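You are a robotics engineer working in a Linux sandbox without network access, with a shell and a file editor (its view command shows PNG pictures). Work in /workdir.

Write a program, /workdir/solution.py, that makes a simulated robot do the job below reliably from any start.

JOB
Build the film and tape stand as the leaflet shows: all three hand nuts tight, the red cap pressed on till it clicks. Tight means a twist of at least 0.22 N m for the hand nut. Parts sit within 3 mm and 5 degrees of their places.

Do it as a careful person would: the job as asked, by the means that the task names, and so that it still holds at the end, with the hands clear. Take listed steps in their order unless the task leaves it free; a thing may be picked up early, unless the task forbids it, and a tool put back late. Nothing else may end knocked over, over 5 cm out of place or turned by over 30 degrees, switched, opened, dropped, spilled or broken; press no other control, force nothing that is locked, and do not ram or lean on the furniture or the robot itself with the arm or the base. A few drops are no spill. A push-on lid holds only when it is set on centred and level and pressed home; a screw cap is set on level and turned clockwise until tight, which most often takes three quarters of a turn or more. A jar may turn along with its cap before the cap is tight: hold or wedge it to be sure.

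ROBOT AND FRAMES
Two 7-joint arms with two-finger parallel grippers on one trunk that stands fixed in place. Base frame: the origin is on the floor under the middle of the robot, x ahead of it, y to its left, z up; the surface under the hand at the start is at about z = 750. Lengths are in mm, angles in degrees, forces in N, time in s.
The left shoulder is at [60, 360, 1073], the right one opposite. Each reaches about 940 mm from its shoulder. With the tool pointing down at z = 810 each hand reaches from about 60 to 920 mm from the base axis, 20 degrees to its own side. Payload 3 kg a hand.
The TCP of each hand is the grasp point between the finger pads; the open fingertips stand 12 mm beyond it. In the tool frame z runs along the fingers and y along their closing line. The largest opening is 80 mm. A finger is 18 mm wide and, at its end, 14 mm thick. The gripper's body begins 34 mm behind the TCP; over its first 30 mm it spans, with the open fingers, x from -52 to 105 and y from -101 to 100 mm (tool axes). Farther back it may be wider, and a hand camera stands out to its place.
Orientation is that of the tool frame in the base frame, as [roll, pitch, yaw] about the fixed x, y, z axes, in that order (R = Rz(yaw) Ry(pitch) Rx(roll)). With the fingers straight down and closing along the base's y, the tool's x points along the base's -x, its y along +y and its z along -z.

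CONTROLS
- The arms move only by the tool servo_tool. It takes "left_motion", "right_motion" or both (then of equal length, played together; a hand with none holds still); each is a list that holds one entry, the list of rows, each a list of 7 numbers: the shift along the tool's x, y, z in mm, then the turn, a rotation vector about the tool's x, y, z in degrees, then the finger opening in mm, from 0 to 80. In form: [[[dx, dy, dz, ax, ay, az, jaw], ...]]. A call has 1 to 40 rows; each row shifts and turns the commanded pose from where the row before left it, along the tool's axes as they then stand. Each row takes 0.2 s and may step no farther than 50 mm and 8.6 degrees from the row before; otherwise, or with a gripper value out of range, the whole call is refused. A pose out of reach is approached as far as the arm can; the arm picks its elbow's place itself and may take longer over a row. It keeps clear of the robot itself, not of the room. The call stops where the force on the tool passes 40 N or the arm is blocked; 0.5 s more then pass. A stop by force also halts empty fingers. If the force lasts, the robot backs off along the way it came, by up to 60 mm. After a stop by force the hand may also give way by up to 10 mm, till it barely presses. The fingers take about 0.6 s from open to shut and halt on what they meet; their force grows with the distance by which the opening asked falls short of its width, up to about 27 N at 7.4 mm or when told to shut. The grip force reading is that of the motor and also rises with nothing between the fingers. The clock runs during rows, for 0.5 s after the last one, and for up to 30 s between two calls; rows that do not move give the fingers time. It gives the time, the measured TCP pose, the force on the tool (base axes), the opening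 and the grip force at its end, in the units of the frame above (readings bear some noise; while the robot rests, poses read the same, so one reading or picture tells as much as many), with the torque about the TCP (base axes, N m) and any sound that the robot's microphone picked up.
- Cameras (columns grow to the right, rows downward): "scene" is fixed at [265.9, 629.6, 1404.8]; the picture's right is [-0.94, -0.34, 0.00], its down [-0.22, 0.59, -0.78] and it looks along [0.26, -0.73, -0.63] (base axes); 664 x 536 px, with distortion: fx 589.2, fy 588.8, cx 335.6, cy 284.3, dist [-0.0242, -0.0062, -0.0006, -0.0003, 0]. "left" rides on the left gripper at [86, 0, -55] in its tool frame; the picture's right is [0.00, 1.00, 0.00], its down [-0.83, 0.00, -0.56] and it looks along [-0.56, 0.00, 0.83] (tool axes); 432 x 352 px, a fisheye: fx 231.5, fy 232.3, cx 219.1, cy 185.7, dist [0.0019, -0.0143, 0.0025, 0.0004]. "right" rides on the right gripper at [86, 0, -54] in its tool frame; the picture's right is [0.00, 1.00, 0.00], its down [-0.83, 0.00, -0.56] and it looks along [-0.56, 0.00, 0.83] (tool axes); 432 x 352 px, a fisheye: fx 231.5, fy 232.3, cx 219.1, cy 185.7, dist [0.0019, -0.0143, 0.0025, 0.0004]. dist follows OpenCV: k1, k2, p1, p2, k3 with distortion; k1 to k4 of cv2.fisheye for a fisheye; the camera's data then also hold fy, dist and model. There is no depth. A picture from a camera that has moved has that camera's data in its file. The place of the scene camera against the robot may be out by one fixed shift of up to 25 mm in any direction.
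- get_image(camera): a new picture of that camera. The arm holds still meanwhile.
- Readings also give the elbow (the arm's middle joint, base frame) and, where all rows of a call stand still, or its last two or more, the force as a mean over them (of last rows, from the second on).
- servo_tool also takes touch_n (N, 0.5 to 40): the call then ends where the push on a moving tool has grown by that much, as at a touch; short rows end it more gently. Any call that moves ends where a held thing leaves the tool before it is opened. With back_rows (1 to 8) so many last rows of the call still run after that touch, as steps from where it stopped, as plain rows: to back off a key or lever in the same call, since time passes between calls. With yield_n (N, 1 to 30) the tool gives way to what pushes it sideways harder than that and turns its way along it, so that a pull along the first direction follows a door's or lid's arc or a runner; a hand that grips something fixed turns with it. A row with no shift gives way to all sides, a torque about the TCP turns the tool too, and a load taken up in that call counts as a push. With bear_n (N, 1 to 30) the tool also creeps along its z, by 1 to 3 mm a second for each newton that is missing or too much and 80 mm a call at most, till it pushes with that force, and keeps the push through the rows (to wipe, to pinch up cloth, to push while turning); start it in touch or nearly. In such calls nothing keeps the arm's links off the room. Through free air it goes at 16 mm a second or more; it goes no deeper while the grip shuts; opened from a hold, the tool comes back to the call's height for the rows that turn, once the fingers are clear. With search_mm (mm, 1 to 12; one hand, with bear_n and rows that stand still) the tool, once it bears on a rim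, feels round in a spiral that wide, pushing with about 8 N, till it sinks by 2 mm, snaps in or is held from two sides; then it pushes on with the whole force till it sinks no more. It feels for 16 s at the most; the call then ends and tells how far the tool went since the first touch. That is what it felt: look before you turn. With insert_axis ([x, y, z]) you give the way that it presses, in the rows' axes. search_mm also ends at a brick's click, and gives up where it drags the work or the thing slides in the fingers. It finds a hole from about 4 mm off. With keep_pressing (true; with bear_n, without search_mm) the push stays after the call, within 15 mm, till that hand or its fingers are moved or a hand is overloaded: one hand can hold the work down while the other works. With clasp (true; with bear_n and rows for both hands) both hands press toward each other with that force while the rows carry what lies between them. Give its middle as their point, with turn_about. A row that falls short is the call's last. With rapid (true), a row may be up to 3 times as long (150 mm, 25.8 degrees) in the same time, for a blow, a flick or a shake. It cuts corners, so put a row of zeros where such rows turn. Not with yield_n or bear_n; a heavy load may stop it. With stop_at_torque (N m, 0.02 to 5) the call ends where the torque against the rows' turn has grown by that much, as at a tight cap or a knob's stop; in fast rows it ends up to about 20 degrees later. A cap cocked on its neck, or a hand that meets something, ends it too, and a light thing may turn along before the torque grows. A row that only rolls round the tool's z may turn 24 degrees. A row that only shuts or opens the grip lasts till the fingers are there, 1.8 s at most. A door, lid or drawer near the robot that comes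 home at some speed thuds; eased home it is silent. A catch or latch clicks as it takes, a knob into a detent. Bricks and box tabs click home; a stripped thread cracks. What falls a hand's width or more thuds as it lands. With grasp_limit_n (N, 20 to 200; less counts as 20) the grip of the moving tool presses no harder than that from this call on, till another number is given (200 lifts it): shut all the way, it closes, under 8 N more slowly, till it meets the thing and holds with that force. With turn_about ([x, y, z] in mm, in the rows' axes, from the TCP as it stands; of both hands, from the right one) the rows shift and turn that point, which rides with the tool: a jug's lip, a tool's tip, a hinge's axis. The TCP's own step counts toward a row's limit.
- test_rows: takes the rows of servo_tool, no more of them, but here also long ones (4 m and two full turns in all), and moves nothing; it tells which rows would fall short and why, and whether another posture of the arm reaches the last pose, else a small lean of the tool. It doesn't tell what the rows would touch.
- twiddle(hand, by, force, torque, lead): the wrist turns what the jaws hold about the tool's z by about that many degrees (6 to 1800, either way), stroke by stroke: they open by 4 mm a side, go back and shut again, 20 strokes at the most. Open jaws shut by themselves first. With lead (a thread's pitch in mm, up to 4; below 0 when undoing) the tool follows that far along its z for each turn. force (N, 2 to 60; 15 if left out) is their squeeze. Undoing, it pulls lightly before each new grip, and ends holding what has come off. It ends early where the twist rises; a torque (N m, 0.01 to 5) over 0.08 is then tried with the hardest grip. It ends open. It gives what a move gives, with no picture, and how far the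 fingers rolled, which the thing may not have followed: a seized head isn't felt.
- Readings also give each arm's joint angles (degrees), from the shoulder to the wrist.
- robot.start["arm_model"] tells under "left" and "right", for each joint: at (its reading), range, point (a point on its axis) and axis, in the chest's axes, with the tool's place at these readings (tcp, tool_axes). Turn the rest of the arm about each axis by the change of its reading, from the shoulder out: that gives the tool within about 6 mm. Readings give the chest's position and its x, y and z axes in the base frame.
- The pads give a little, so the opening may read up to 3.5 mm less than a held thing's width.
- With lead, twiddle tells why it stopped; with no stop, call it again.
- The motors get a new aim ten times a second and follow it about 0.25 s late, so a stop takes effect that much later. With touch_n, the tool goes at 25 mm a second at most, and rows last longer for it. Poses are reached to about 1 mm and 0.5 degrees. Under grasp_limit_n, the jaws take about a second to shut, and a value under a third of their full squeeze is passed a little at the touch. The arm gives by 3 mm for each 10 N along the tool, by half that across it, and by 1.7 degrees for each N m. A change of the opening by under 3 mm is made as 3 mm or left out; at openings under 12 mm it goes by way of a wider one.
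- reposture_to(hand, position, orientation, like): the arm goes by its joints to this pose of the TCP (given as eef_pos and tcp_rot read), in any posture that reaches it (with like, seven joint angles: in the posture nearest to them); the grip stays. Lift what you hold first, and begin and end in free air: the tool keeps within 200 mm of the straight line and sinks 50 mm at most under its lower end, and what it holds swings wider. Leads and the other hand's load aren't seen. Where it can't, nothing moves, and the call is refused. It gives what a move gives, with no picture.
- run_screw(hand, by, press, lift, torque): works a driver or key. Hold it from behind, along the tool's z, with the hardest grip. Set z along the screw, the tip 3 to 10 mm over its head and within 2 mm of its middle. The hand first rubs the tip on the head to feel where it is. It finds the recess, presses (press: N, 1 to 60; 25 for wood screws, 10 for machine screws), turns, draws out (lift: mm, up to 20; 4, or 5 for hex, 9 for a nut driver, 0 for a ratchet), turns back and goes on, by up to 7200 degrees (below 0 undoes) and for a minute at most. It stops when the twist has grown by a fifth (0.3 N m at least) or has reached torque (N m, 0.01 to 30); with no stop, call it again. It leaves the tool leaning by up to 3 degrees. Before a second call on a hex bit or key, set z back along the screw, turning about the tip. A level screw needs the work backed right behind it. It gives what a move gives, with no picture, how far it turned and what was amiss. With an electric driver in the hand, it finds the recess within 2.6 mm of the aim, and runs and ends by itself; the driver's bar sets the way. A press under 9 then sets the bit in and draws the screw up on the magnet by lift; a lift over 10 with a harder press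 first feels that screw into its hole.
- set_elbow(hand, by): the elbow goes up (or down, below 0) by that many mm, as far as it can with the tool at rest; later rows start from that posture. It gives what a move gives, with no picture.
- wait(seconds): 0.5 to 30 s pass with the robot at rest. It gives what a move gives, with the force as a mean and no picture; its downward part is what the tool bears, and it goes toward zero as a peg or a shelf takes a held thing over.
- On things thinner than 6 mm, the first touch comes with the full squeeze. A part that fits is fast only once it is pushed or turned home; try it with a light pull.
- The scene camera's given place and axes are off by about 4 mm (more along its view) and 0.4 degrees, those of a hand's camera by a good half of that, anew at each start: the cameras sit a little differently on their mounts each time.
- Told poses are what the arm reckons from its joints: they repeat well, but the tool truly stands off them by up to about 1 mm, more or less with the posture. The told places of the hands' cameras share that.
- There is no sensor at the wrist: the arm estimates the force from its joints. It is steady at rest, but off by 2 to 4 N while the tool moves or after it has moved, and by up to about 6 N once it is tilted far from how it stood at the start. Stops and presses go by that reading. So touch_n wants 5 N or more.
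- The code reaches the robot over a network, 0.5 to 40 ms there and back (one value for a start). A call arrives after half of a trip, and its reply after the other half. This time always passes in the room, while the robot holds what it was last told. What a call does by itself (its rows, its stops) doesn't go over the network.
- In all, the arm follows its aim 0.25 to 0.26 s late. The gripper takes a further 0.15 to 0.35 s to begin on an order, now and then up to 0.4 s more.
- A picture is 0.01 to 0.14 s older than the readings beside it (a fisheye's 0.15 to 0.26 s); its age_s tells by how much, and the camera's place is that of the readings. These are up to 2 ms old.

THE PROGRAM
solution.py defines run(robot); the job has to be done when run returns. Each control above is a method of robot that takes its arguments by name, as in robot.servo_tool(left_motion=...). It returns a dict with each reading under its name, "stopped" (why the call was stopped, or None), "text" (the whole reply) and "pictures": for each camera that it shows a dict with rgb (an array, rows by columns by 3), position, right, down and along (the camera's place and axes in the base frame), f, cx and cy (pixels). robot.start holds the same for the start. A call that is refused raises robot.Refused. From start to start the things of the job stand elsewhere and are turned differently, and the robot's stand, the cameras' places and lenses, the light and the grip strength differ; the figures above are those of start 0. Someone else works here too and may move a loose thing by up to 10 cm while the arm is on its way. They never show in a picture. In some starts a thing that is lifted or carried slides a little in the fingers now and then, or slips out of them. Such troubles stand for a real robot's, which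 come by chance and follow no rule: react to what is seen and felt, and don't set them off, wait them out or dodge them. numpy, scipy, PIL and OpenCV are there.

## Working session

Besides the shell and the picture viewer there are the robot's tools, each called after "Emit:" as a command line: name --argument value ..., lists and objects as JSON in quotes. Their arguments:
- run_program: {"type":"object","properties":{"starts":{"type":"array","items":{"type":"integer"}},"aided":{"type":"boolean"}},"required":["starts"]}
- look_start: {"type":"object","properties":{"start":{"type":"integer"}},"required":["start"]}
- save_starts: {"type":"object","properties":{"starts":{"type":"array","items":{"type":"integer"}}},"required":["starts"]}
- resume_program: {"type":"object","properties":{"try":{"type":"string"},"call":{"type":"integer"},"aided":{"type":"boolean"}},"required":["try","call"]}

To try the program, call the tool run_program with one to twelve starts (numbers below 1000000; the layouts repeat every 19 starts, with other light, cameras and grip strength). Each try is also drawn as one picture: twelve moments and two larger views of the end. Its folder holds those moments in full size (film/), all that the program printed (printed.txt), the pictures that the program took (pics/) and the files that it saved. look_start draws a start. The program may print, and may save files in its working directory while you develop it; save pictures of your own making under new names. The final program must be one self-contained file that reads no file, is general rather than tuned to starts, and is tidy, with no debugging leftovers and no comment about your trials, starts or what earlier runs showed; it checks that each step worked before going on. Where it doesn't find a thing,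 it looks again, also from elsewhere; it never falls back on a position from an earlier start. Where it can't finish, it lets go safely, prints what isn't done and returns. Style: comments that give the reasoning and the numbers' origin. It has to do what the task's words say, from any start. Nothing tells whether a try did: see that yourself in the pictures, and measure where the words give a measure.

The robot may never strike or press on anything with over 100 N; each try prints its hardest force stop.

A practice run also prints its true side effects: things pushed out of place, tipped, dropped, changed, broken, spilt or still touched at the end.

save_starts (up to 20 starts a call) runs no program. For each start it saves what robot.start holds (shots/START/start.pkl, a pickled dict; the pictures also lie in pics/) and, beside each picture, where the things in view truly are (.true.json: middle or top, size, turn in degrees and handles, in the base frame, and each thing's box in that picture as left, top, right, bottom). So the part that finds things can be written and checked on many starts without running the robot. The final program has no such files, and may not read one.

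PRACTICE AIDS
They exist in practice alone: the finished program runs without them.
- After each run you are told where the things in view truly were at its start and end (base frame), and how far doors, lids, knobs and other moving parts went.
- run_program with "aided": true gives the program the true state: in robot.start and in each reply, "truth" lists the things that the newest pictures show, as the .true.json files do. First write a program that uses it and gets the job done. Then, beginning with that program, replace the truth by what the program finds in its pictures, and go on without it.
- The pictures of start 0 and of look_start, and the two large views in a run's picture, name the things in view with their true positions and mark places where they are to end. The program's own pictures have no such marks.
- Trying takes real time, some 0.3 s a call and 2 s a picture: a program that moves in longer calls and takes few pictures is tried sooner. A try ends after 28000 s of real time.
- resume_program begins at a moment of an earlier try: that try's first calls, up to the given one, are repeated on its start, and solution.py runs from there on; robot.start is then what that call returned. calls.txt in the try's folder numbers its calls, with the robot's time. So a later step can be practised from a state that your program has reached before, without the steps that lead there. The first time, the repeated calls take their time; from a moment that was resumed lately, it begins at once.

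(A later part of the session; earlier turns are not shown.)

```bash
cd /workdir && ls src dev && wc -l src/*.py
```

```text
dev:
build.py
collect.py
debug_tail.py
ed.py
exp.py
geo.py
lg
lib.py
mot.py
plan.py
planall.py
py
rv.py
sheet.py
show.py
side.py
stats.py

src:
a_head.py
b_kit.py
c_view.py
d_base.py
e_parts.py
f_hand.py
g_plan.py
h_job.py
   48 src/a_head.py
   60 src/b_kit.py
  251 src/c_view.py
  123 src/d_base.py
  215 src/e_parts.py
  168 src/f_hand.py
  229 src/g_plan.py
  548 src/h_job.py
 1642 total
```

```bash
cd /workdir && cat src/a_head.py src/b_kit.py src/c_view.py
```

```text
"""Builds the film and tape stand as its leaflet shows.

The hand cameras find the blue base, calibrate themselves on it and find the sixteen parts by
colour and outline.  Each part is then taken from above, measured in the fingers, felt onto its
post and checked in a picture.  Lengths are in mm, angles in degrees, forces in N.
"""
import copy
import itertools
from dataclasses import dataclass, field

import cv2
import numpy as np
from scipy.spatial.transform import Rotation

UP = np.array([0.0, 0.0, 1.0])
DOWN = np.diag([-1.0, 1.0, -1.0])       # tool axes with the fingers straight down


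class Trouble(Exception):
    """A step did not work; the caller tries again or gives up."""


def turn(vector):
    """The matrix of a rotation vector in degrees."""
    return cv2.Rodrigues(np.radians(np.asarray(vector, float)))[0]


def unit(v):
    v = np.asarray(v, float)
    return v / np.maximum(np.linalg.norm(v, axis=-1, keepdims=True), 1e-9)


def heading(angle):
    return np.array([np.cos(np.radians(angle)), np.sin(np.radians(angle)), 0.0])


def angle_between(a, b):
    return np.degrees(np.arccos(np.clip(np.dot(unit(a), unit(b)), -1, 1)))


def swing(a, b):
    """The rotation vector of the shortest turn from direction a to direction b."""
    axis = np.cross(a, b)
    if np.linalg.norm(axis) < 1e-6:
        axis = np.cross(a, [0.3, 0.9, 0.1])
    return unit(axis) * angle_between(a, b)


# ---------------------------------------------------------------------------------------------
# The kit.  All sizes were measured in hand-camera pictures and with the jaws.
# ---------------------------------------------------------------------------------------------

@dataclass(frozen=True, eq=False)
class Kind:
    """A sort of part.  All are round about their bore; heights count from the foot."""
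    name: str
    tiers: tuple        # stacked cylinders: (radius, from, to)
    rings: tuple        # radii of further circles that show on the top face
    colour: str
    count: int
    grip: float         # height of the TCP when the part is gripped
    width: float        # what the jaws read on it
    wall: float = 0.0   # a roll too wide for the jaws is taken by its wall, this far off centre
    soft: bool = False

    @property
    def height(self):
        return self.tiers[-1][2]

    @property
    def radius(self):
        return max(tier[0] for tier in self.tiers)


# The fingertips stand 12 mm beyond the TCP, so a grip lies at least 13 mm over what is below.
HUB = Kind('tape hub', ((46, 0, 2.7), (37.2, 2.7, 15), (34.5, 15, 18), (11, 18, 53)), (4.2,), 'grey', 2, 54, 21.6)
RED_ROLL = Kind('red tape roll', ((49.8, 0, 48),), (40.8, 38), 'red', 1, 50.5, 12.4, wall=44)
CLEAR_ROLL = Kind('clear tape roll', ((49.8, 0, 48),), (38,), 'tan', 1, 50.5, 12.4, wall=44)
DISC = Kind('cover disc', ((45.8, 0, 2.7), (10.8, 2.7, 18.7)), (4.1,), 'white', 2, 17, 21.4)
PAD = Kind('brake pad', ((23.8, 0, 8),), (4.1,), 'green', 1, 13, 38, soft=True)
SEAT = Kind('film seat', ((27, 0, 4.7), (18.5, 4.7, 18), (15.7, 18, 21)), (4.1,), 'grey', 1, 19, 36.5)
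FILM = Kind('black film roll', ((27.9, 0, 99.5),), (21.8, 19), 'black', 1, 101, 55)
CONE = Kind('film cone', ((18.5, 0, 14.2), (27, 14.2, 18.3), (10.7, 18.3, 33)), (4.2,), 'orange', 1, 32, 20.2)
GUIDE = Kind('film guide', ((10.9, 0, 100),), (3.1,), 'yellow', 1, 96, 21.4)
SPACER = Kind('brass spacer', ((9.9, 0, 14),), (4.1,), 'yellow', 1, 13.5, 19.5)
CAP = Kind('pin cap', ((8.8, 0, 15),), (), 'red', 1, 15, 17.1)
NUT = Kind('hand nut', ((9, 0, 6.5), (16.7, 6.5, 15.8), (15.4, 15.8, 17)), (4.3,), 'black', 3, 17.5, 32.2)
KINDS = (HUB, RED_ROLL, CLEAR_ROLL, DISC, PAD, SEAT, FILM, CONE, GUIDE, SPACER, CAP, NUT)

# The base: a blue plate with four posts (x, y from the middle of its top, radius, height).
PLATE = np.array([60.0, 172.0, 10.0])       # half depth, half width, thickness
POSTS = {'clear': (0.0, 115.0, 4.0, 84.5), 'fragile': (0.0, 3.0, 4.0, 84.5),
         'pin': (-40.0, -78.0, 3.0, 111.0), 'film': (15.0, -128.0, 4.0, 159.5)}

# The leaflet's steps: the part, its post, and the height of its foot over the plate when home.
# The middle nut comes first, as the camera swings close by the tall post while it is turned.
STEPS = ((PAD, 'film', 0), (HUB, 'fragile', 0), (HUB, 'clear', 0),
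         (SEAT, 'film', 8), (RED_ROLL, 'fragile', 3), (CLEAR_ROLL, 'clear', 3),
         (FILM, 'film', 13), (DISC, 'clear', 53), (DISC, 'fragile', 53),
         (GUIDE, 'pin', 0), (CONE, 'film', 99),
         (CAP, 'pin', 101), (SPACER, 'film', 132),
         (NUT, 'fragile', 72), (NUT, 'clear', 72), (NUT, 'film', 146))

TABLE_Z = 750.0         # from the job's text
SHEET = (420.0, 297.0)  # the leaflet is an A3 sheet that leans on a rest behind the kit
BOARD = 6.0             # the kit lies on a board this thick, some parts half off its edge


# ---------------------------------------------------------------------------------------------
# Pictures
# ---------------------------------------------------------------------------------------------

def box_corners(low, high):
    return np.array(list(itertools.product(*zip(low, high))), float)


def finger_boxes(jaw):
    """Both fingers as (low, high) boxes in tool axes: tip, knuckle and root of each."""
    boxes = []
    for inner, outer, back, front in ((0, 14, -5, 12), (0, 21, -16, -5), (0, 27, -34, -16)):
        for side in (1, -1):
            ys = sorted((side * (jaw / 2 + inner), side * (jaw / 2 + outer)))
            boxes.append(((-9, ys[0], back), (9, ys[1], front)))
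    return boxes


def ramp(value, zero, one):
    return np.clip((value - zero) / (one - zero), 0, 1)


def colourless(a, b):
    return ramp(b, -0.08, -0.2) * ramp(a, -0.34, -0.25) * ramp(a, 0.05, -0.04)


# a = log(red / green) and b = log(green / blue), both less the wood's, and the log brightness.
# Each ramp spans the gap that was measured between that colour and its neighbours.
COLOURS = {
    'wood': lambda a, b, light: ramp(np.hypot(a + 0.02, b), 0.16, 0.09),
    'blue': lambda a, b, light: ramp(a + b, -0.62, -0.8) * ramp(b, -0.38, -0.48),
    'grey': lambda a, b, light: colourless(a, b) * ramp(light, -1.1, -0.7),
    'white': lambda a, b, light: colourless(a, b) * ramp(light, -0.5, -0.05),
    'black': lambda a, b, light: ramp(light + np.clip(b, -0.3, 0), -0.35, -0.75) * ramp(abs(a), 0.32, 0.22)
    * ramp(b, 0.3, 0.15),
    'red': lambda a, b, light: ramp(a, 0.15, 0.45) * ramp(b - 0.27 * a, 0.04, -0.04) * ramp(b, -0.42, -0.32),
    'orange': lambda a, b, light: ramp(a - 0.3 * b, 0.12, 0.28) * ramp(b - 0.27 * a, -0.08, 0.02),
    'yellow': lambda a, b, light: ramp(b, 0.15, 0.45) * ramp(a - 0.3 * b, 0.15, 0.05),
    'green': lambda a, b, light: ramp(a, -0.15, -0.38) * ramp(b, -0.22, -0.12),
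    'tan': lambda a, b, light: ramp(b, 0.02, 0.1) * ramp(abs(a), 0.25, 0.15) * ramp(b, 0.45, 0.35),
}


class View:
    """A hand camera's picture, with the tool's pose at that moment."""

    def __init__(self, picture, tcp, axes, jaw, mount, wood):
        self.picture, self.tcp, self.axes = picture, np.array(tcp), np.array(axes)
        self.told_axes = np.array([picture[k] for k in ('right', 'down', 'along')], float)
        self.focal = np.array([picture['f'], picture['fy']], float)
        self.centre = np.array([picture['cx'], picture['cy']], float)
        self.set_mount(mount)
        self.rgb = cv2.GaussianBlur(picture['rgb'].astype(np.float32), (0, 0), 0.6)
        self.free = self._free_pixels(jaw)
        # Log ratios of the channels keep a colour the same in light and in shadow.
        red, green, blue = cv2.split(np.log(cv2.GaussianBlur(self.rgb, (0, 0), 0.6) + 6))
        light = (red + green + blue) / 3
        self.tint = np.dstack([red - green, green - blue, light - np.median(light[self.free > 0])])
        self.set_wood(wood)

    def set_wood(self, wood):
        """Sets the wood's tint, against which all colours are judged."""
        self.wood, self._maps = wood, {}

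    def set_mount(self, mount):
        """Corrects the told camera pose by a shift and a turn in the camera's own axes."""
        self.eye = np.asarray(self.picture['position'], float) + mount[:3] @ self.told_axes
        self.frame = turn(mount[3:]) @ self.told_axes

    def squeezed(self, scale):
        """The same picture, for a model that the jaws have squeezed to this share of its width."""
        view = copy.copy(self)
        view.frame = self.frame @ self.axes @ np.diag([1, scale, 1]) @ self.axes.T
        return view

    def _bend(self, angle):
        k, a2 = self.picture['dist'], angle * angle
        return 1 + a2 * (k[0] + a2 * (k[1] + a2 * (k[2] + a2 * k[3])))

    def project(self, points):
        c = (np.asarray(points, float) - self.eye) @ self.frame.T
        off_axis = np.maximum(np.hypot(c[..., 0], c[..., 1]), 1e-9)
        angle = np.minimum(np.arctan2(off_axis, c[..., 2]), 1.6)    # the lens model ends there
        return c[..., :2] * (angle * self._bend(angle) / off_axis)[..., None] * self.focal + self.centre

    def rays(self, pixels):
        flat = (np.asarray(pixels, float) - self.centre) / self.focal
        bent = angle = np.maximum(np.linalg.norm(flat, axis=-1), 1e-9)
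        for _ in range(5):
            angle = bent / self._bend(angle)
        sideways = flat * (np.sin(angle) / bent)[..., None]
        return np.concatenate([sideways, np.cos(angle)[..., None]], -1) @ np.linalg.inv(self.frame).T

    def on_level(self, pixels, z):
        """Where the pixels' rays meet the level z (very far off for rays that do not sink)."""
        rays = self.rays(pixels)
        return self.eye + rays * ((z - self.eye[2]) / np.minimum(rays[..., 2], -1e-3))[..., None]

    def _free_pixels(self, jaw):
        """1 where the picture shows the room, 0 on the hand and outside the lens's circle."""
        free = np.zeros(self.rgb.shape[:2], np.uint8)
        cv2.circle(free, tuple(self.centre.round().astype(int)), int(self.focal[0]), 1, -1)
        hand = np.zeros_like(free)
        palm = [((-22, y, -60), (22, y + 17, -34)) for y in range(-102, 102, 17)]
        for low, high in finger_boxes(jaw) + palm:
            corners = self.project(self.tcp + box_corners(low, high) @ self.axes.T)
            cv2.fillConvexPoly(hand, cv2.convexHull(corners.round().astype(np.int32)), 1)
        free[cv2.dilate(hand, np.ones((7, 7), np.uint8)) > 0] = 0
        free[[0, 1, -2, -1], :] = free[:, [0, 1, -2, -1]] = 0
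        return free

    @staticmethod
    def read(image, pixels):
        """Bilinear samples of an image at an array of pixels; 0 outside."""
        pixels = np.asarray(pixels, np.float32)
        flat = np.clip(pixels.reshape(-1, 2), -9, 9999)
        grid = np.resize(flat, (len(flat) // 1024 + 1, 1024, 2)) if len(flat) else np.zeros((1, 1, 2), np.float32)
        values = cv2.remap(image, grid, None, cv2.INTER_LINEAR).reshape(-1, *image.shape[2:])
        return values[:len(flat)].reshape(pixels.shape[:-1] + image.shape[2:])

    def shows(self, pixels):
        return self.read(self.free, pixels) > 0

    def colour(self, name):
        """How far each pixel is of this colour, from 0 to 1."""
        if name not in self._maps:
            self._maps[name] = COLOURS[name](*cv2.split(self.tint - np.float32(self.wood))).astype(np.float32)
        return self._maps[name]

    def edge_strength(self, pixels, normals):
        """A blurred measure, from 0 to 1, of the edges that run across these normals."""
        if 'edges' not in self._maps:
            level = 8 * (self.rgb.mean(-1, keepdims=True) + 40)
            du, dv = (cv2.Sobel(self.rgb, -1, *order) / level for order in ((1, 0), (0, 1)))
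            products = np.dstack([(du * du).sum(-1), (du * dv).sum(-1), (dv * dv).sum(-1)])
            self._maps['edges'] = cv2.GaussianBlur(products, (0, 0), 0.8)
        uu, uv, vv = np.moveaxis(self.read(self._maps['edges'], pixels), -1, 0)
        u, v = normals[:, 0], normals[:, 1]
        across = uu * u * u + 2 * uv * u * v + vv * v * v
        strength = np.sqrt(np.maximum(2 * across - uu - vv, 0))
        return strength / (strength + 0.06)

    def contrast(self, pixels, normals, offsets):
        """Relative change of colour across each pixel's normal, at these offsets along it."""
        along = normals[:, ::-1] * [1, -1]
        lines = pixels[:, None] + offsets[None, :, None] * normals[:, None]

        def band(shift):        # three taps along the edge calm the grain
            return sum(self.read(self.rgb, lines + (shift * normals + t * along)[:, None]) for t in (-1, 0, 1)) / 3
        before, after = band(-0.6), band(0.6)
        level = self.read(self.rgb, pixels).mean(-1)[:, None] + 40
        return np.linalg.norm(after - before, axis=-1) / level

    def find_edges(self, pixels, normals, reach):
        """The offset of the best edge within reach of each pixel, and a weight from 0 to 1."""
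        offsets = np.arange(-reach - 0.5, reach + 0.51, 0.5)
        strength = self.contrast(pixels, normals, offsets)
        mid = strength[:, 1:-1]
        peak = (mid >= strength[:, :-2]) & (mid > strength[:, 2:])
        merit = peak * np.sqrt(mid) * np.exp(-0.5 * (offsets[1:-1] / (0.8 * reach)) ** 2)
        rows, best = np.arange(len(pixels)), merit.argmax(1) + 1
        a, b, c = (strength[rows, best + k] for k in (-1, 0, 1))
        offset = offsets[best] + 0.25 * (a - c) / np.minimum(a - 2 * b + c, -1e-6)
        found = merit.max(1) > 0
        # Wood grain and noise give a contrast of up to about 0.04.
        return np.where(found, offset, 0), found * np.clip((b - 0.03) / 0.08, 0, 1)


def edge_normals(pixels, ahead):
    along = unit(ahead - pixels)
    return along[:, ::-1] * [1, -1]


def fit_outline(views, outline, to_pixels, start, spread, reaches):
    """Moves a model until its outline lies on the pictures' edges.

    outline(view, p) gives visible points and tangents in the model's own axes, and
    to_pixels(view, p, points) their pixels.  The parameters p are held to start by a prior of
    this spread; each round looks for edges within the next reach.  Returns p and, for each view,
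    the share of the outline that has an edge within a pixel, and the number of its points.
    """
    start, spread = np.array(start, float), np.array(spread, float)
    p, support = start.copy(), []
    for reach in reaches:
        slopes, gaps, weights, support = [], [], [], []
        for view in views:
            points, tangents = outline(view, p)
            pixels = to_pixels(view, p, points)
            shown = view.shows(pixels)
            points, tangents, pixels = points[shown], tangents[shown], pixels[shown]
            if len(points) < 8:
                support.append((0.0, 0))
                continue
            normals = edge_normals(pixels, to_pixels(view, p, points + 0.2 * tangents))
            gap, weight = view.find_edges(pixels, normals, reach)
            slopes.append(np.stack([((to_pixels(view, p + step, points) - pixels) * normals).sum(1) / 0.05
                                    for step in 0.05 * np.eye(len(p))], 1))
            gaps.append(gap)
            weights.append(weight * min(1, 60 / len(points)))   # errors along an edge go together
            support.append((np.mean(weight * (np.abs(gap) < 1.0)), len(points)))
        if not slopes:
            break
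        slope, gap, weight = np.vstack(slopes), np.concatenate(gaps), np.concatenate(weights)
        step = np.zeros(len(p))
        for scale in (1.0, 0.5, 0.3, 0.3):      # reweighting drops shadows and other things' edges
            w = weight / (1 + ((gap - slope @ step) / max(scale * reach, 0.5)) ** 2) ** 2
            step = np.linalg.solve(slope.T @ (slope * w[:, None]) + np.diag(spread ** -2.0),
                                   slope.T @ (w * gap) + (start - p) / spread ** 2)
        p = p + step
    return p, support


def ray_hits(tiers, eye, targets, shrink=0.0, stop_short=False):
    """Which rays from eye through targets (the part's own axes) meet the stacked cylinders."""
    d = targets - eye
    d[:, 2] += 1e-9
    a, b = (d[:, :2] ** 2).sum(1) + 1e-12, d[:, :2] @ eye[:2]
    hit = np.zeros(len(targets), bool)
    for radius, low, high in tiers:
        root = b * b - a * (eye[:2] @ eye[:2] - (radius - shrink) ** 2)
        half = np.sqrt(np.maximum(root, 0))
        ends = np.sort([(low + shrink - eye[2]) / d[:, 2], (high - shrink - eye[2]) / d[:, 2]], 0)
        enter = np.maximum(np.maximum((-b - half) / a, ends[0]), 0)
        leave = np.minimum((-b + half) / a, ends[1])
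        hit |= (root > 0) & (enter < (np.minimum(leave, 1) if stop_short else leave))
    return hit


def round_outline(tiers, rings, eye, spacing):
    """Visible points and tangents of the rims and flanks of stacked cylinders, seen from eye."""
    points, tangents = [], []
    # A thin tier on top of another stands for a chamfer, which has no lower rim of its own.
    circles = [(r, high) for r, _, high in tiers] + [(r, low) for r, low, high in tiers if low == 0 or high - low > 3]
    circles += [(r, tiers[-1][2]) for r in rings]
    for radius, z in circles:
        a = np.linspace(0, 2 * np.pi, int(np.clip(2 * np.pi * radius / spacing, 8, 90)), endpoint=False)
        points.append(np.c_[radius * np.cos(a), radius * np.sin(a), np.full(len(a), z)])
        tangents.append(np.c_[-np.sin(a), np.cos(a), 0 * a])
    for radius, low, high in tiers:
        if np.hypot(*eye[:2]) > radius:
            n = int(np.clip((high - low) / spacing, 0, 30))
            zs = low + (np.arange(n) + 0.5) * (high - low) / max(n, 1)
            for side in (1, -1):
                a = np.arctan2(eye[1], eye[0]) + side * np.arccos(radius / np.hypot(*eye[:2]))
                points.append(np.c_[np.full(n, radius * np.cos(a)), np.full(n, radius * np.sin(a)), zs])
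                tangents.append(np.tile(UP, (n, 1)))
    points, tangents = np.vstack(points), np.vstack(tangents)
    seen = ~ray_hits(tiers, eye, points, shrink=0.15, stop_short=True)
    return points[seen], tangents[seen]
```

```bash
cd /workdir && cat src/d_base.py src/e_parts.py
```

```text
# ---------------------------------------------------------------------------------------------
# The base, and the hand cameras' calibration on it
# ---------------------------------------------------------------------------------------------

PLATE_Z = TABLE_Z + BOARD + PLATE[2]
# The job's text: a hand camera sits about 2 mm (more along its view) and 0.25 degrees off.
MOUNT_SPREAD = (2.0, 2.0, 3.0, 0.3, 0.3, 0.3)


def on_base(base, points):
    """Points given in the plate's axes, in the robot's frame; base is (x, y, z, yaw)."""
    return base[:3] + np.asarray(points, float) @ turn([0, 0, base[3]]).T


def in_base(base, points):
    return (points - base[:3]) @ turn([0, 0, base[3]])


def rough_base(views):
    """The pose of the plate's rectangle that best covers the blue seen from above, or None."""
    cell = 3.0
    size = tuple(int(round(2 * half / cell)) | 1 for half in PLATE[1::-1])
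    xs, ys = np.meshgrid(np.arange(150, 950, cell), np.arange(-600, 600, cell), indexing='ij')
    blue, wood = np.zeros(xs.shape, np.float32), np.zeros(xs.shape, np.float32)
    for view in views:
        pixels = view.project(np.dstack([xs, ys, np.full(xs.shape, PLATE_Z)]))
        blue = np.maximum(blue, view.read(view.colour('blue'), pixels) * view.shows(pixels))
        wood = np.maximum(wood, view.read(view.colour('wood'), pixels) * view.shows(pixels))
    plan = blue - 0.5 * wood * (1 - blue)
    best, pose = 0.3, None          # a full stand hides up to about half of the plate
    for yaw in np.arange(-44, 45, 2.0):
        warp = cv2.getRotationMatrix2D((xs.shape[1] / 2, xs.shape[0] / 2), -yaw, 1)
        cover = cv2.blur(cv2.warpAffine(plan, warp, xs.shape[::-1]), size)
        _, value, _, at = cv2.minMaxLoc(cover)
        if value > best:
            column, row = cv2.invertAffineTransform(warp) @ [*at, 1]
            best, pose = value, np.array([xs[0, 0] + cell * row, ys[0, 0] + cell * column, PLATE_Z, yaw])
    return pose


def post_point(base, post, height):
    return on_base(base, [*POSTS[post][:2], height])


def stand_outline(eye, base, steps):
    """Visible edges of the plate (bevelled by about 1 mm), the posts and these steps' parts, in its axes."""
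    eye = in_base(base, eye)
    points, tangents = [], []
    for across, side in itertools.product((0, 1), (1, -1)):
        along = np.eye(3)[1 - across]
        line = np.arange(3 - PLATE[1 - across], PLATE[1 - across] - 3, 5.0)[:, None] * along
        line[:, across] = side * PLATE[across]
        for z in (-1.0, 2 - PLATE[2]) if side * eye[across] > PLATE[across] else (-1.0,):
            points.append(line + z * UP)
            tangents.append(np.tile(along, (len(line), 1)))
    bodies = [(((radius, 0, height),), (), np.array([x, y, 0.0])) for x, y, radius, height in POSTS.values()]
    bodies += [(kind.tiers, kind.rings, np.array([*POSTS[post][:2], height])) for kind, post, height in steps]
    for tiers, rings, foot in bodies:
        rim, tangent = round_outline(tiers, rings, eye - foot, 5.0)
        points.append(rim + foot)
        tangents.append(tangent)
    points, tangents = np.vstack(points), np.vstack(tangents)
    seen = ~np.any([ray_hits(tiers, eye - foot, points - foot, 0.2, True) for tiers, _, foot in bodies], axis=0)
    return points[seen], tangents[seen]


def calibrate(views, base):
    """Fits the base's pose and the camera's mount together to one hand's views of the bare base.

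    The views differ in yaw and pitch, which tells the camera's shift from the base's.
    """
    def outline(view, p):
        view.set_mount(p[4:])
        return stand_outline(view.eye, p, ())

    def to_pixels(view, p, points):
        view.set_mount(p[4:])
        return view.project(on_base(p, points))

    p, support = fit_outline(views, outline, to_pixels, [*base, *np.zeros(6)],
                             (15, 15, 0.7, 5, *MOUNT_SPREAD), (9, 6, 4, 3, 2, 2, 1.5, 1.5))
    for view in views:
        view.set_mount(p[4:])
    return p[:4], p[4:], np.mean([share for share, _ in support])


def hidden(parts, eye, points):
    """Which points lie behind one of these parts, seen from eye."""
    behind = np.zeros(len(points), bool)
    for part in parts:
        frame = part.frame
        behind |= ray_hits(part.kind.tiers, (eye - part.foot) @ frame, (points - part.foot) @ frame,
                           shrink=-2.0, stop_short=True)
    return behind


def track_base(view, base, steps, screens):
    """The pose, up to 15 mm off base, of the stand as built so far, or None; screens are parts that hide some of it."""
    def outline(view, p):
        points, tangents = stand_outline(view.eye, p, steps)
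        seen = ~hidden(screens, view.eye, on_base(p, points))
        return points[seen], tangents[seen]

    def to_pixels(view, p, points):
        return view.project(on_base(p, points))

    points, tangents = outline(view, base)
    normals = edge_normals(to_pixels(view, base, points), to_pixels(view, base, points + 0.2 * tangents))
    shifts = np.array([(x, y, 0) for x, y in itertools.product(np.arange(-15, 15.1, 1.5), repeat=2)])
    pixels = view.project(on_base(base, points) + shifts[:, None])
    merit = ((view.edge_strength(pixels, normals) - 0.2) * view.shows(pixels)).sum(1)
    start = [*(base[:2] + shifts[merit.argmax(), :2]), PLATE_Z, base[3]]
    base, ((share, count),) = fit_outline([view], outline, to_pixels, start, (2, 2, 0.7, 0.7), (4, 2.5, 1.5, 1.5))
    return base if share > 0.5 and count > 60 else None     # a true fit has edges along 0.65 to 0.9 of it


def wood_tint(views, base):
    """The board's colour just behind the plate: the reference against a camera's colour cast."""
    strip = on_base(base, [(x, y, -PLATE[2]) for x in range(75, 111, 7) for y in range(-170, 171, 5)])
    seen = [view.read(view.tint, view.project(strip))[view.shows(view.project(strip))] for view in views]
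    return np.median(np.vstack(seen), 0) * [1, 1, 0]


# ---------------------------------------------------------------------------------------------
# Finding and measuring parts
# ---------------------------------------------------------------------------------------------

@dataclass(eq=False)
class Part:
    kind: Kind
    middle: np.ndarray
    axis: np.ndarray = field(default_factory=UP.copy)
    rating: float = 0.0
    evidence: float = 0.0

    @property
    def frame(self):
        return turn(swing(UP, self.axis))

    @property
    def foot(self):
        return self.middle - self.axis * self.kind.height / 2

    @property
    def tilt(self):
        return angle_between(self.axis, UP)

    @property
    def bottom(self):
        """The height of its lowest point."""
        return self.foot[2] + min(z * self.axis[2] - radius * np.hypot(*self.axis[:2])
                                  for radius, *ends in self.kind.tiers for z in ends)


def part_outline(view, kind, middle, frame):
    """Visible points and tangents in the part's own axes, about 2.5 pixels apart."""
    eye = (view.eye - middle) @ frame + UP * kind.height / 2
    points, tangents = round_outline(kind.tiers, kind.rings, eye, 2.5 * np.linalg.norm(eye) / view.focal[0])
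    return points - UP * kind.height / 2, tangents


def fit_part(views, part, spread, reaches=(3, 2, 1.5), frame=None):
    """The part's pose refined; spread is the prior on its shift along and tilt about the frame's axes."""
    frame = part.frame if frame is None else frame

    def pose(p):
        return part.middle + frame @ p[:3], frame @ turn([p[3], p[4], 0])

    def to_pixels(view, p, points):
        middle, axes = pose(p)
        return view.project(middle + points @ axes.T)

    p, _ = fit_outline(views, lambda view, p: part_outline(view, part.kind, *pose(p)), to_pixels,
                       np.zeros(5), spread, reaches)
    middle, axes = pose(p)
    return Part(part.kind, middle, axes[:, 2])


def match(view, part, shifts=((0, 0),)):
    """How well the part, moved by each of these pixel shifts, explains the picture.

    The rating adds the mean strength of the edges along the outline (about 0.7 on a real part)
    and half the step of its colour across the silhouette (about 0.4).  The evidence sums the same
    over all points, less what chance gives, so that the shape that explains the most wins.
    Also returns the share of the outline that is in view.
    """
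    kind, frame = part.kind, part.frame
    points, tangents = part_outline(view, kind, part.middle, frame)
    pixels = view.project(part.middle + points @ frame.T)
    normals = edge_normals(pixels, view.project(part.middle + (points + 0.2 * tangents) @ frame.T))
    eye = (view.eye - part.foot) @ frame
    inward = sum(side * ray_hits(kind.tiers, eye, eye + view.rays(pixels + 1.5 * side * normals) @ frame)
                 for side in (1, -1))
    moved = pixels + np.asarray(shifts, float)[:, None]
    shown = view.shows(moved)
    rim = inward != 0
    step, colour = 2.0 * (inward[:, None] * normals)[rim], view.colour(kind.colour)
    edges = (view.edge_strength(moved, normals) * shown).sum(1)
    rise = ((view.read(colour, moved[:, rim] + step) - view.read(colour, moved[:, rim] - step)) * shown[:, rim]).sum(1)
    count, rim_count = shown.sum(1), shown[:, rim].sum(1)
    rating = edges / np.maximum(count, 0.3 * len(rim)) + 0.5 * rise / np.maximum(rim_count, 0.3 * rim.sum() + 1)
    return rating, edges - 0.4 * count + 0.5 * (rise - 0.3 * rim_count), shown.mean(1)


def judge(views, part):
    """Sets the part's rating (that of its best view) and evidence (summed), and returns it."""
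    scores = np.array([match(view, part) for view in views]).reshape(-1, 3)
    part.rating = max(scores[:, 0] * ramp(scores[:, 2], -0.5, 0.5), default=0.0)
    part.evidence = np.maximum(scores[:, 1], -5).sum()      # in one view it may be hidden
    return part


def slide(view, part, reach):
    """The part moved level, by up to about reach mm, to where it matches the picture best."""
    while True:
        pixel = view.project(part.middle)
        span = reach * view.focal[0] / np.linalg.norm(part.middle - view.eye)
        step = max(1.0, span / 8)
        line = np.arange(-np.ceil(span / step), np.ceil(span / step) + 1) * step
        shifts = np.array(list(itertools.product(line, line)))
        best = shifts[np.argmax(match(view, part, shifts)[1])]
        part = Part(part.kind, view.on_level(pixel + best, part.middle[2]), part.axis)
        if step < 1.5:
            return part
        reach /= 3


def standing(kind, place):
    """A part upright at this place, its foot midway between the table and the board."""
    return Part(kind, np.array([place[0], place[1], TABLE_Z + BOARD / 2 + kind.height / 2]))


def guesses(view, kind):
    """Rough places for parts of this kind, from patches of their colour."""
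    # The clear roll has nearly the wood's colour; it is found by its dark inside.
    colour = view.colour('black' if kind.colour == 'tan' else kind.colour)
    patches = cv2.morphologyEx(((colour > 0.5) & (view.free > 0)).astype(np.uint8), cv2.MORPH_OPEN,
                               np.ones((2, 2), np.uint8))
    count, _, stats, centres = cv2.connectedComponentsWithStats(patches)
    for area, centre in zip(stats[1:count, cv2.CC_STAT_AREA], centres[1:count]):
        part = standing(kind, view.on_level(centre, TABLE_Z + BOARD / 2 + kind.height / 2))
        if kind.radius + kind.height / 2 < np.linalg.norm(part.middle - view.eye) < 520:
            rim = view.project(part.middle + part_outline(view, kind, part.middle, np.eye(3))[0])
            expected = cv2.contourArea(cv2.convexHull(rim.astype(np.float32)))
            if (0.05 if kind.height > 40 else 0.2) * expected < area < 3.5 * expected:
                yield part


def settle(views, part):
    """The best pose near this one for a part that stands on the table, the board or the board's edge."""
    views = sorted((v for v in views if match(v, part)[2][0] > 0.3), key=lambda v: np.linalg.norm(v.eye - part.middle))[:4]
    starts = [part]
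    if part.kind is FILM:       # its ends lie too far apart for one fit to find a lean of 10 degrees
        top = part.middle + part.axis * part.kind.height / 2
        for axis in (turn(10 * heading(a)) @ UP for a in range(0, 360, 60)):
            starts.append(Part(part.kind, top - axis * part.kind.height / 2 - 2 * UP, axis))
    small = part.kind.radius < 20       # too small for a lean to show, and it rarely has one
    fits = [fit_part(views, p, (6, 6, 3, *[1.5 if small else 10] * 2), (5, 3, 2, 1.5, 1.5)) for p in starts]
    return max((judge(views, p) for p in fits), key=lambda p: p.evidence)


def overlap(a, b):
    return np.linalg.norm((a.middle - b.middle)[:2]) < 0.6 * (a.kind.radius + b.kind.radius)


def find_parts(views, wanted, allowed):
    """Up to wanted[kind] standing parts of each kind, at places that allowed(part, view) admits.

    All kinds compete for each place, so that a disc is not taken for a hub or a roll's shadow for a nut.
    """
    rough = []
    for view, kind in itertools.product(views, wanted):
        for guess in guesses(view, kind):
            if allowed(guess, view):
                part = slide(view, guess, 0.6 * kind.radius + 0.2 * kind.height + 4)
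                part = judge([view], fit_part([view], part, (5, 5, 2, 3, 3), (3, 2)))
                if part.rating > 0.65:
                    rough.append(part)
    distinct = []
    for part in sorted(rough, key=lambda p: -p.rating):
        if not any(p.kind is part.kind and np.linalg.norm(p.middle - part.middle) < 9 for p in distinct):
            distinct.append(part)
    found = []
    for part in sorted((settle(views, p) for p in distinct), key=lambda p: -p.evidence):
        room = sum(p.kind is part.kind for p in found) < wanted[part.kind]
        if room and part.rating > 0.75 and part.evidence > 0 and not any(overlap(part, p) for p in found):
            found.append(part)
    return found


# ---------------------------------------------------------------------------------------------
# The leaflet, as an obstacle
# ---------------------------------------------------------------------------------------------

def sheet_axes(sheet):
    """The middle of the leaflet's lower edge, and unit vectors along that edge, up its slope and back.

    sheet is (x, y, yaw, lean).
    """
    frame = turn([0, 0, sheet[2]]) @ turn([0, sheet[3], 0])
    return np.array([sheet[0], sheet[1], TABLE_Z + 1]), frame[:, 1], frame[:, 2], frame[:, 0]


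def find_leaflet(views, base):
    """The pose of the white sheet behind the base, or None."""
    half = SHEET[0] / 2
    edge = [(across, 0, 1, 0) for across in np.arange(5 - half, half, 10)]
    edge += [(side * half, up, 0, side) for side in (1, -1) for up in np.arange(10, SHEET[1], 7)]
    edge = np.array(edge)           # across, up, and the tangent's two parts
    inward = np.c_[-edge[:, 3], edge[:, 2]]

    def to_pixels(view, sheet, points):
        origin, across, up, _ = sheet_axes(sheet)
        return view.project(origin + points[:, :1] * across + points[:, 1:2] * up)

    def whiteness(sheet):
        total = 0.0
        for view in views:
            inside, outside = (to_pixels(view, sheet, edge[:, :2] + k * inward) for k in (5, -5))
            white = view.colour('white')
            total += ((view.read(white, inside) - view.read(white, outside)) * view.shows(inside) * view.shows(outside)).sum()
        return total

    # Search back from the base, then sideways, then the lean, twice over.
    sheet = np.array([*on_base(base, [230, 0, 0])[:2], base[3], 30.0])
    for axis, steps in 2 * ((0, np.arange(-100, 151, 4)), (1, np.arange(-200, 201, 4)), (3, np.arange(-12, 13, 3))):
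        sheet = max((sheet + step * np.eye(4)[axis] for step in steps), key=whiteness)
    sheet, _ = fit_outline(views, lambda view, p: (edge[:, :2], edge[:, 2:]), to_pixels, sheet, (8, 8, 5, 5), (5, 3, 2))
    return sheet if whiteness(sheet) > 25 else None


def behind_leaflet(sheet, eye, point):
    """Whether the sheet lies on the line of sight to this point: its drawings look like parts."""
    origin, across, up, back = sheet_axes(sheet)
    spot = eye + (point - eye) * ((origin - eye) @ back) / ((point - eye) @ back + 1e-9) - origin
    return (point - origin) @ back > -5 and abs(spot @ across) < SHEET[0] / 2 and spot @ up > -5
```

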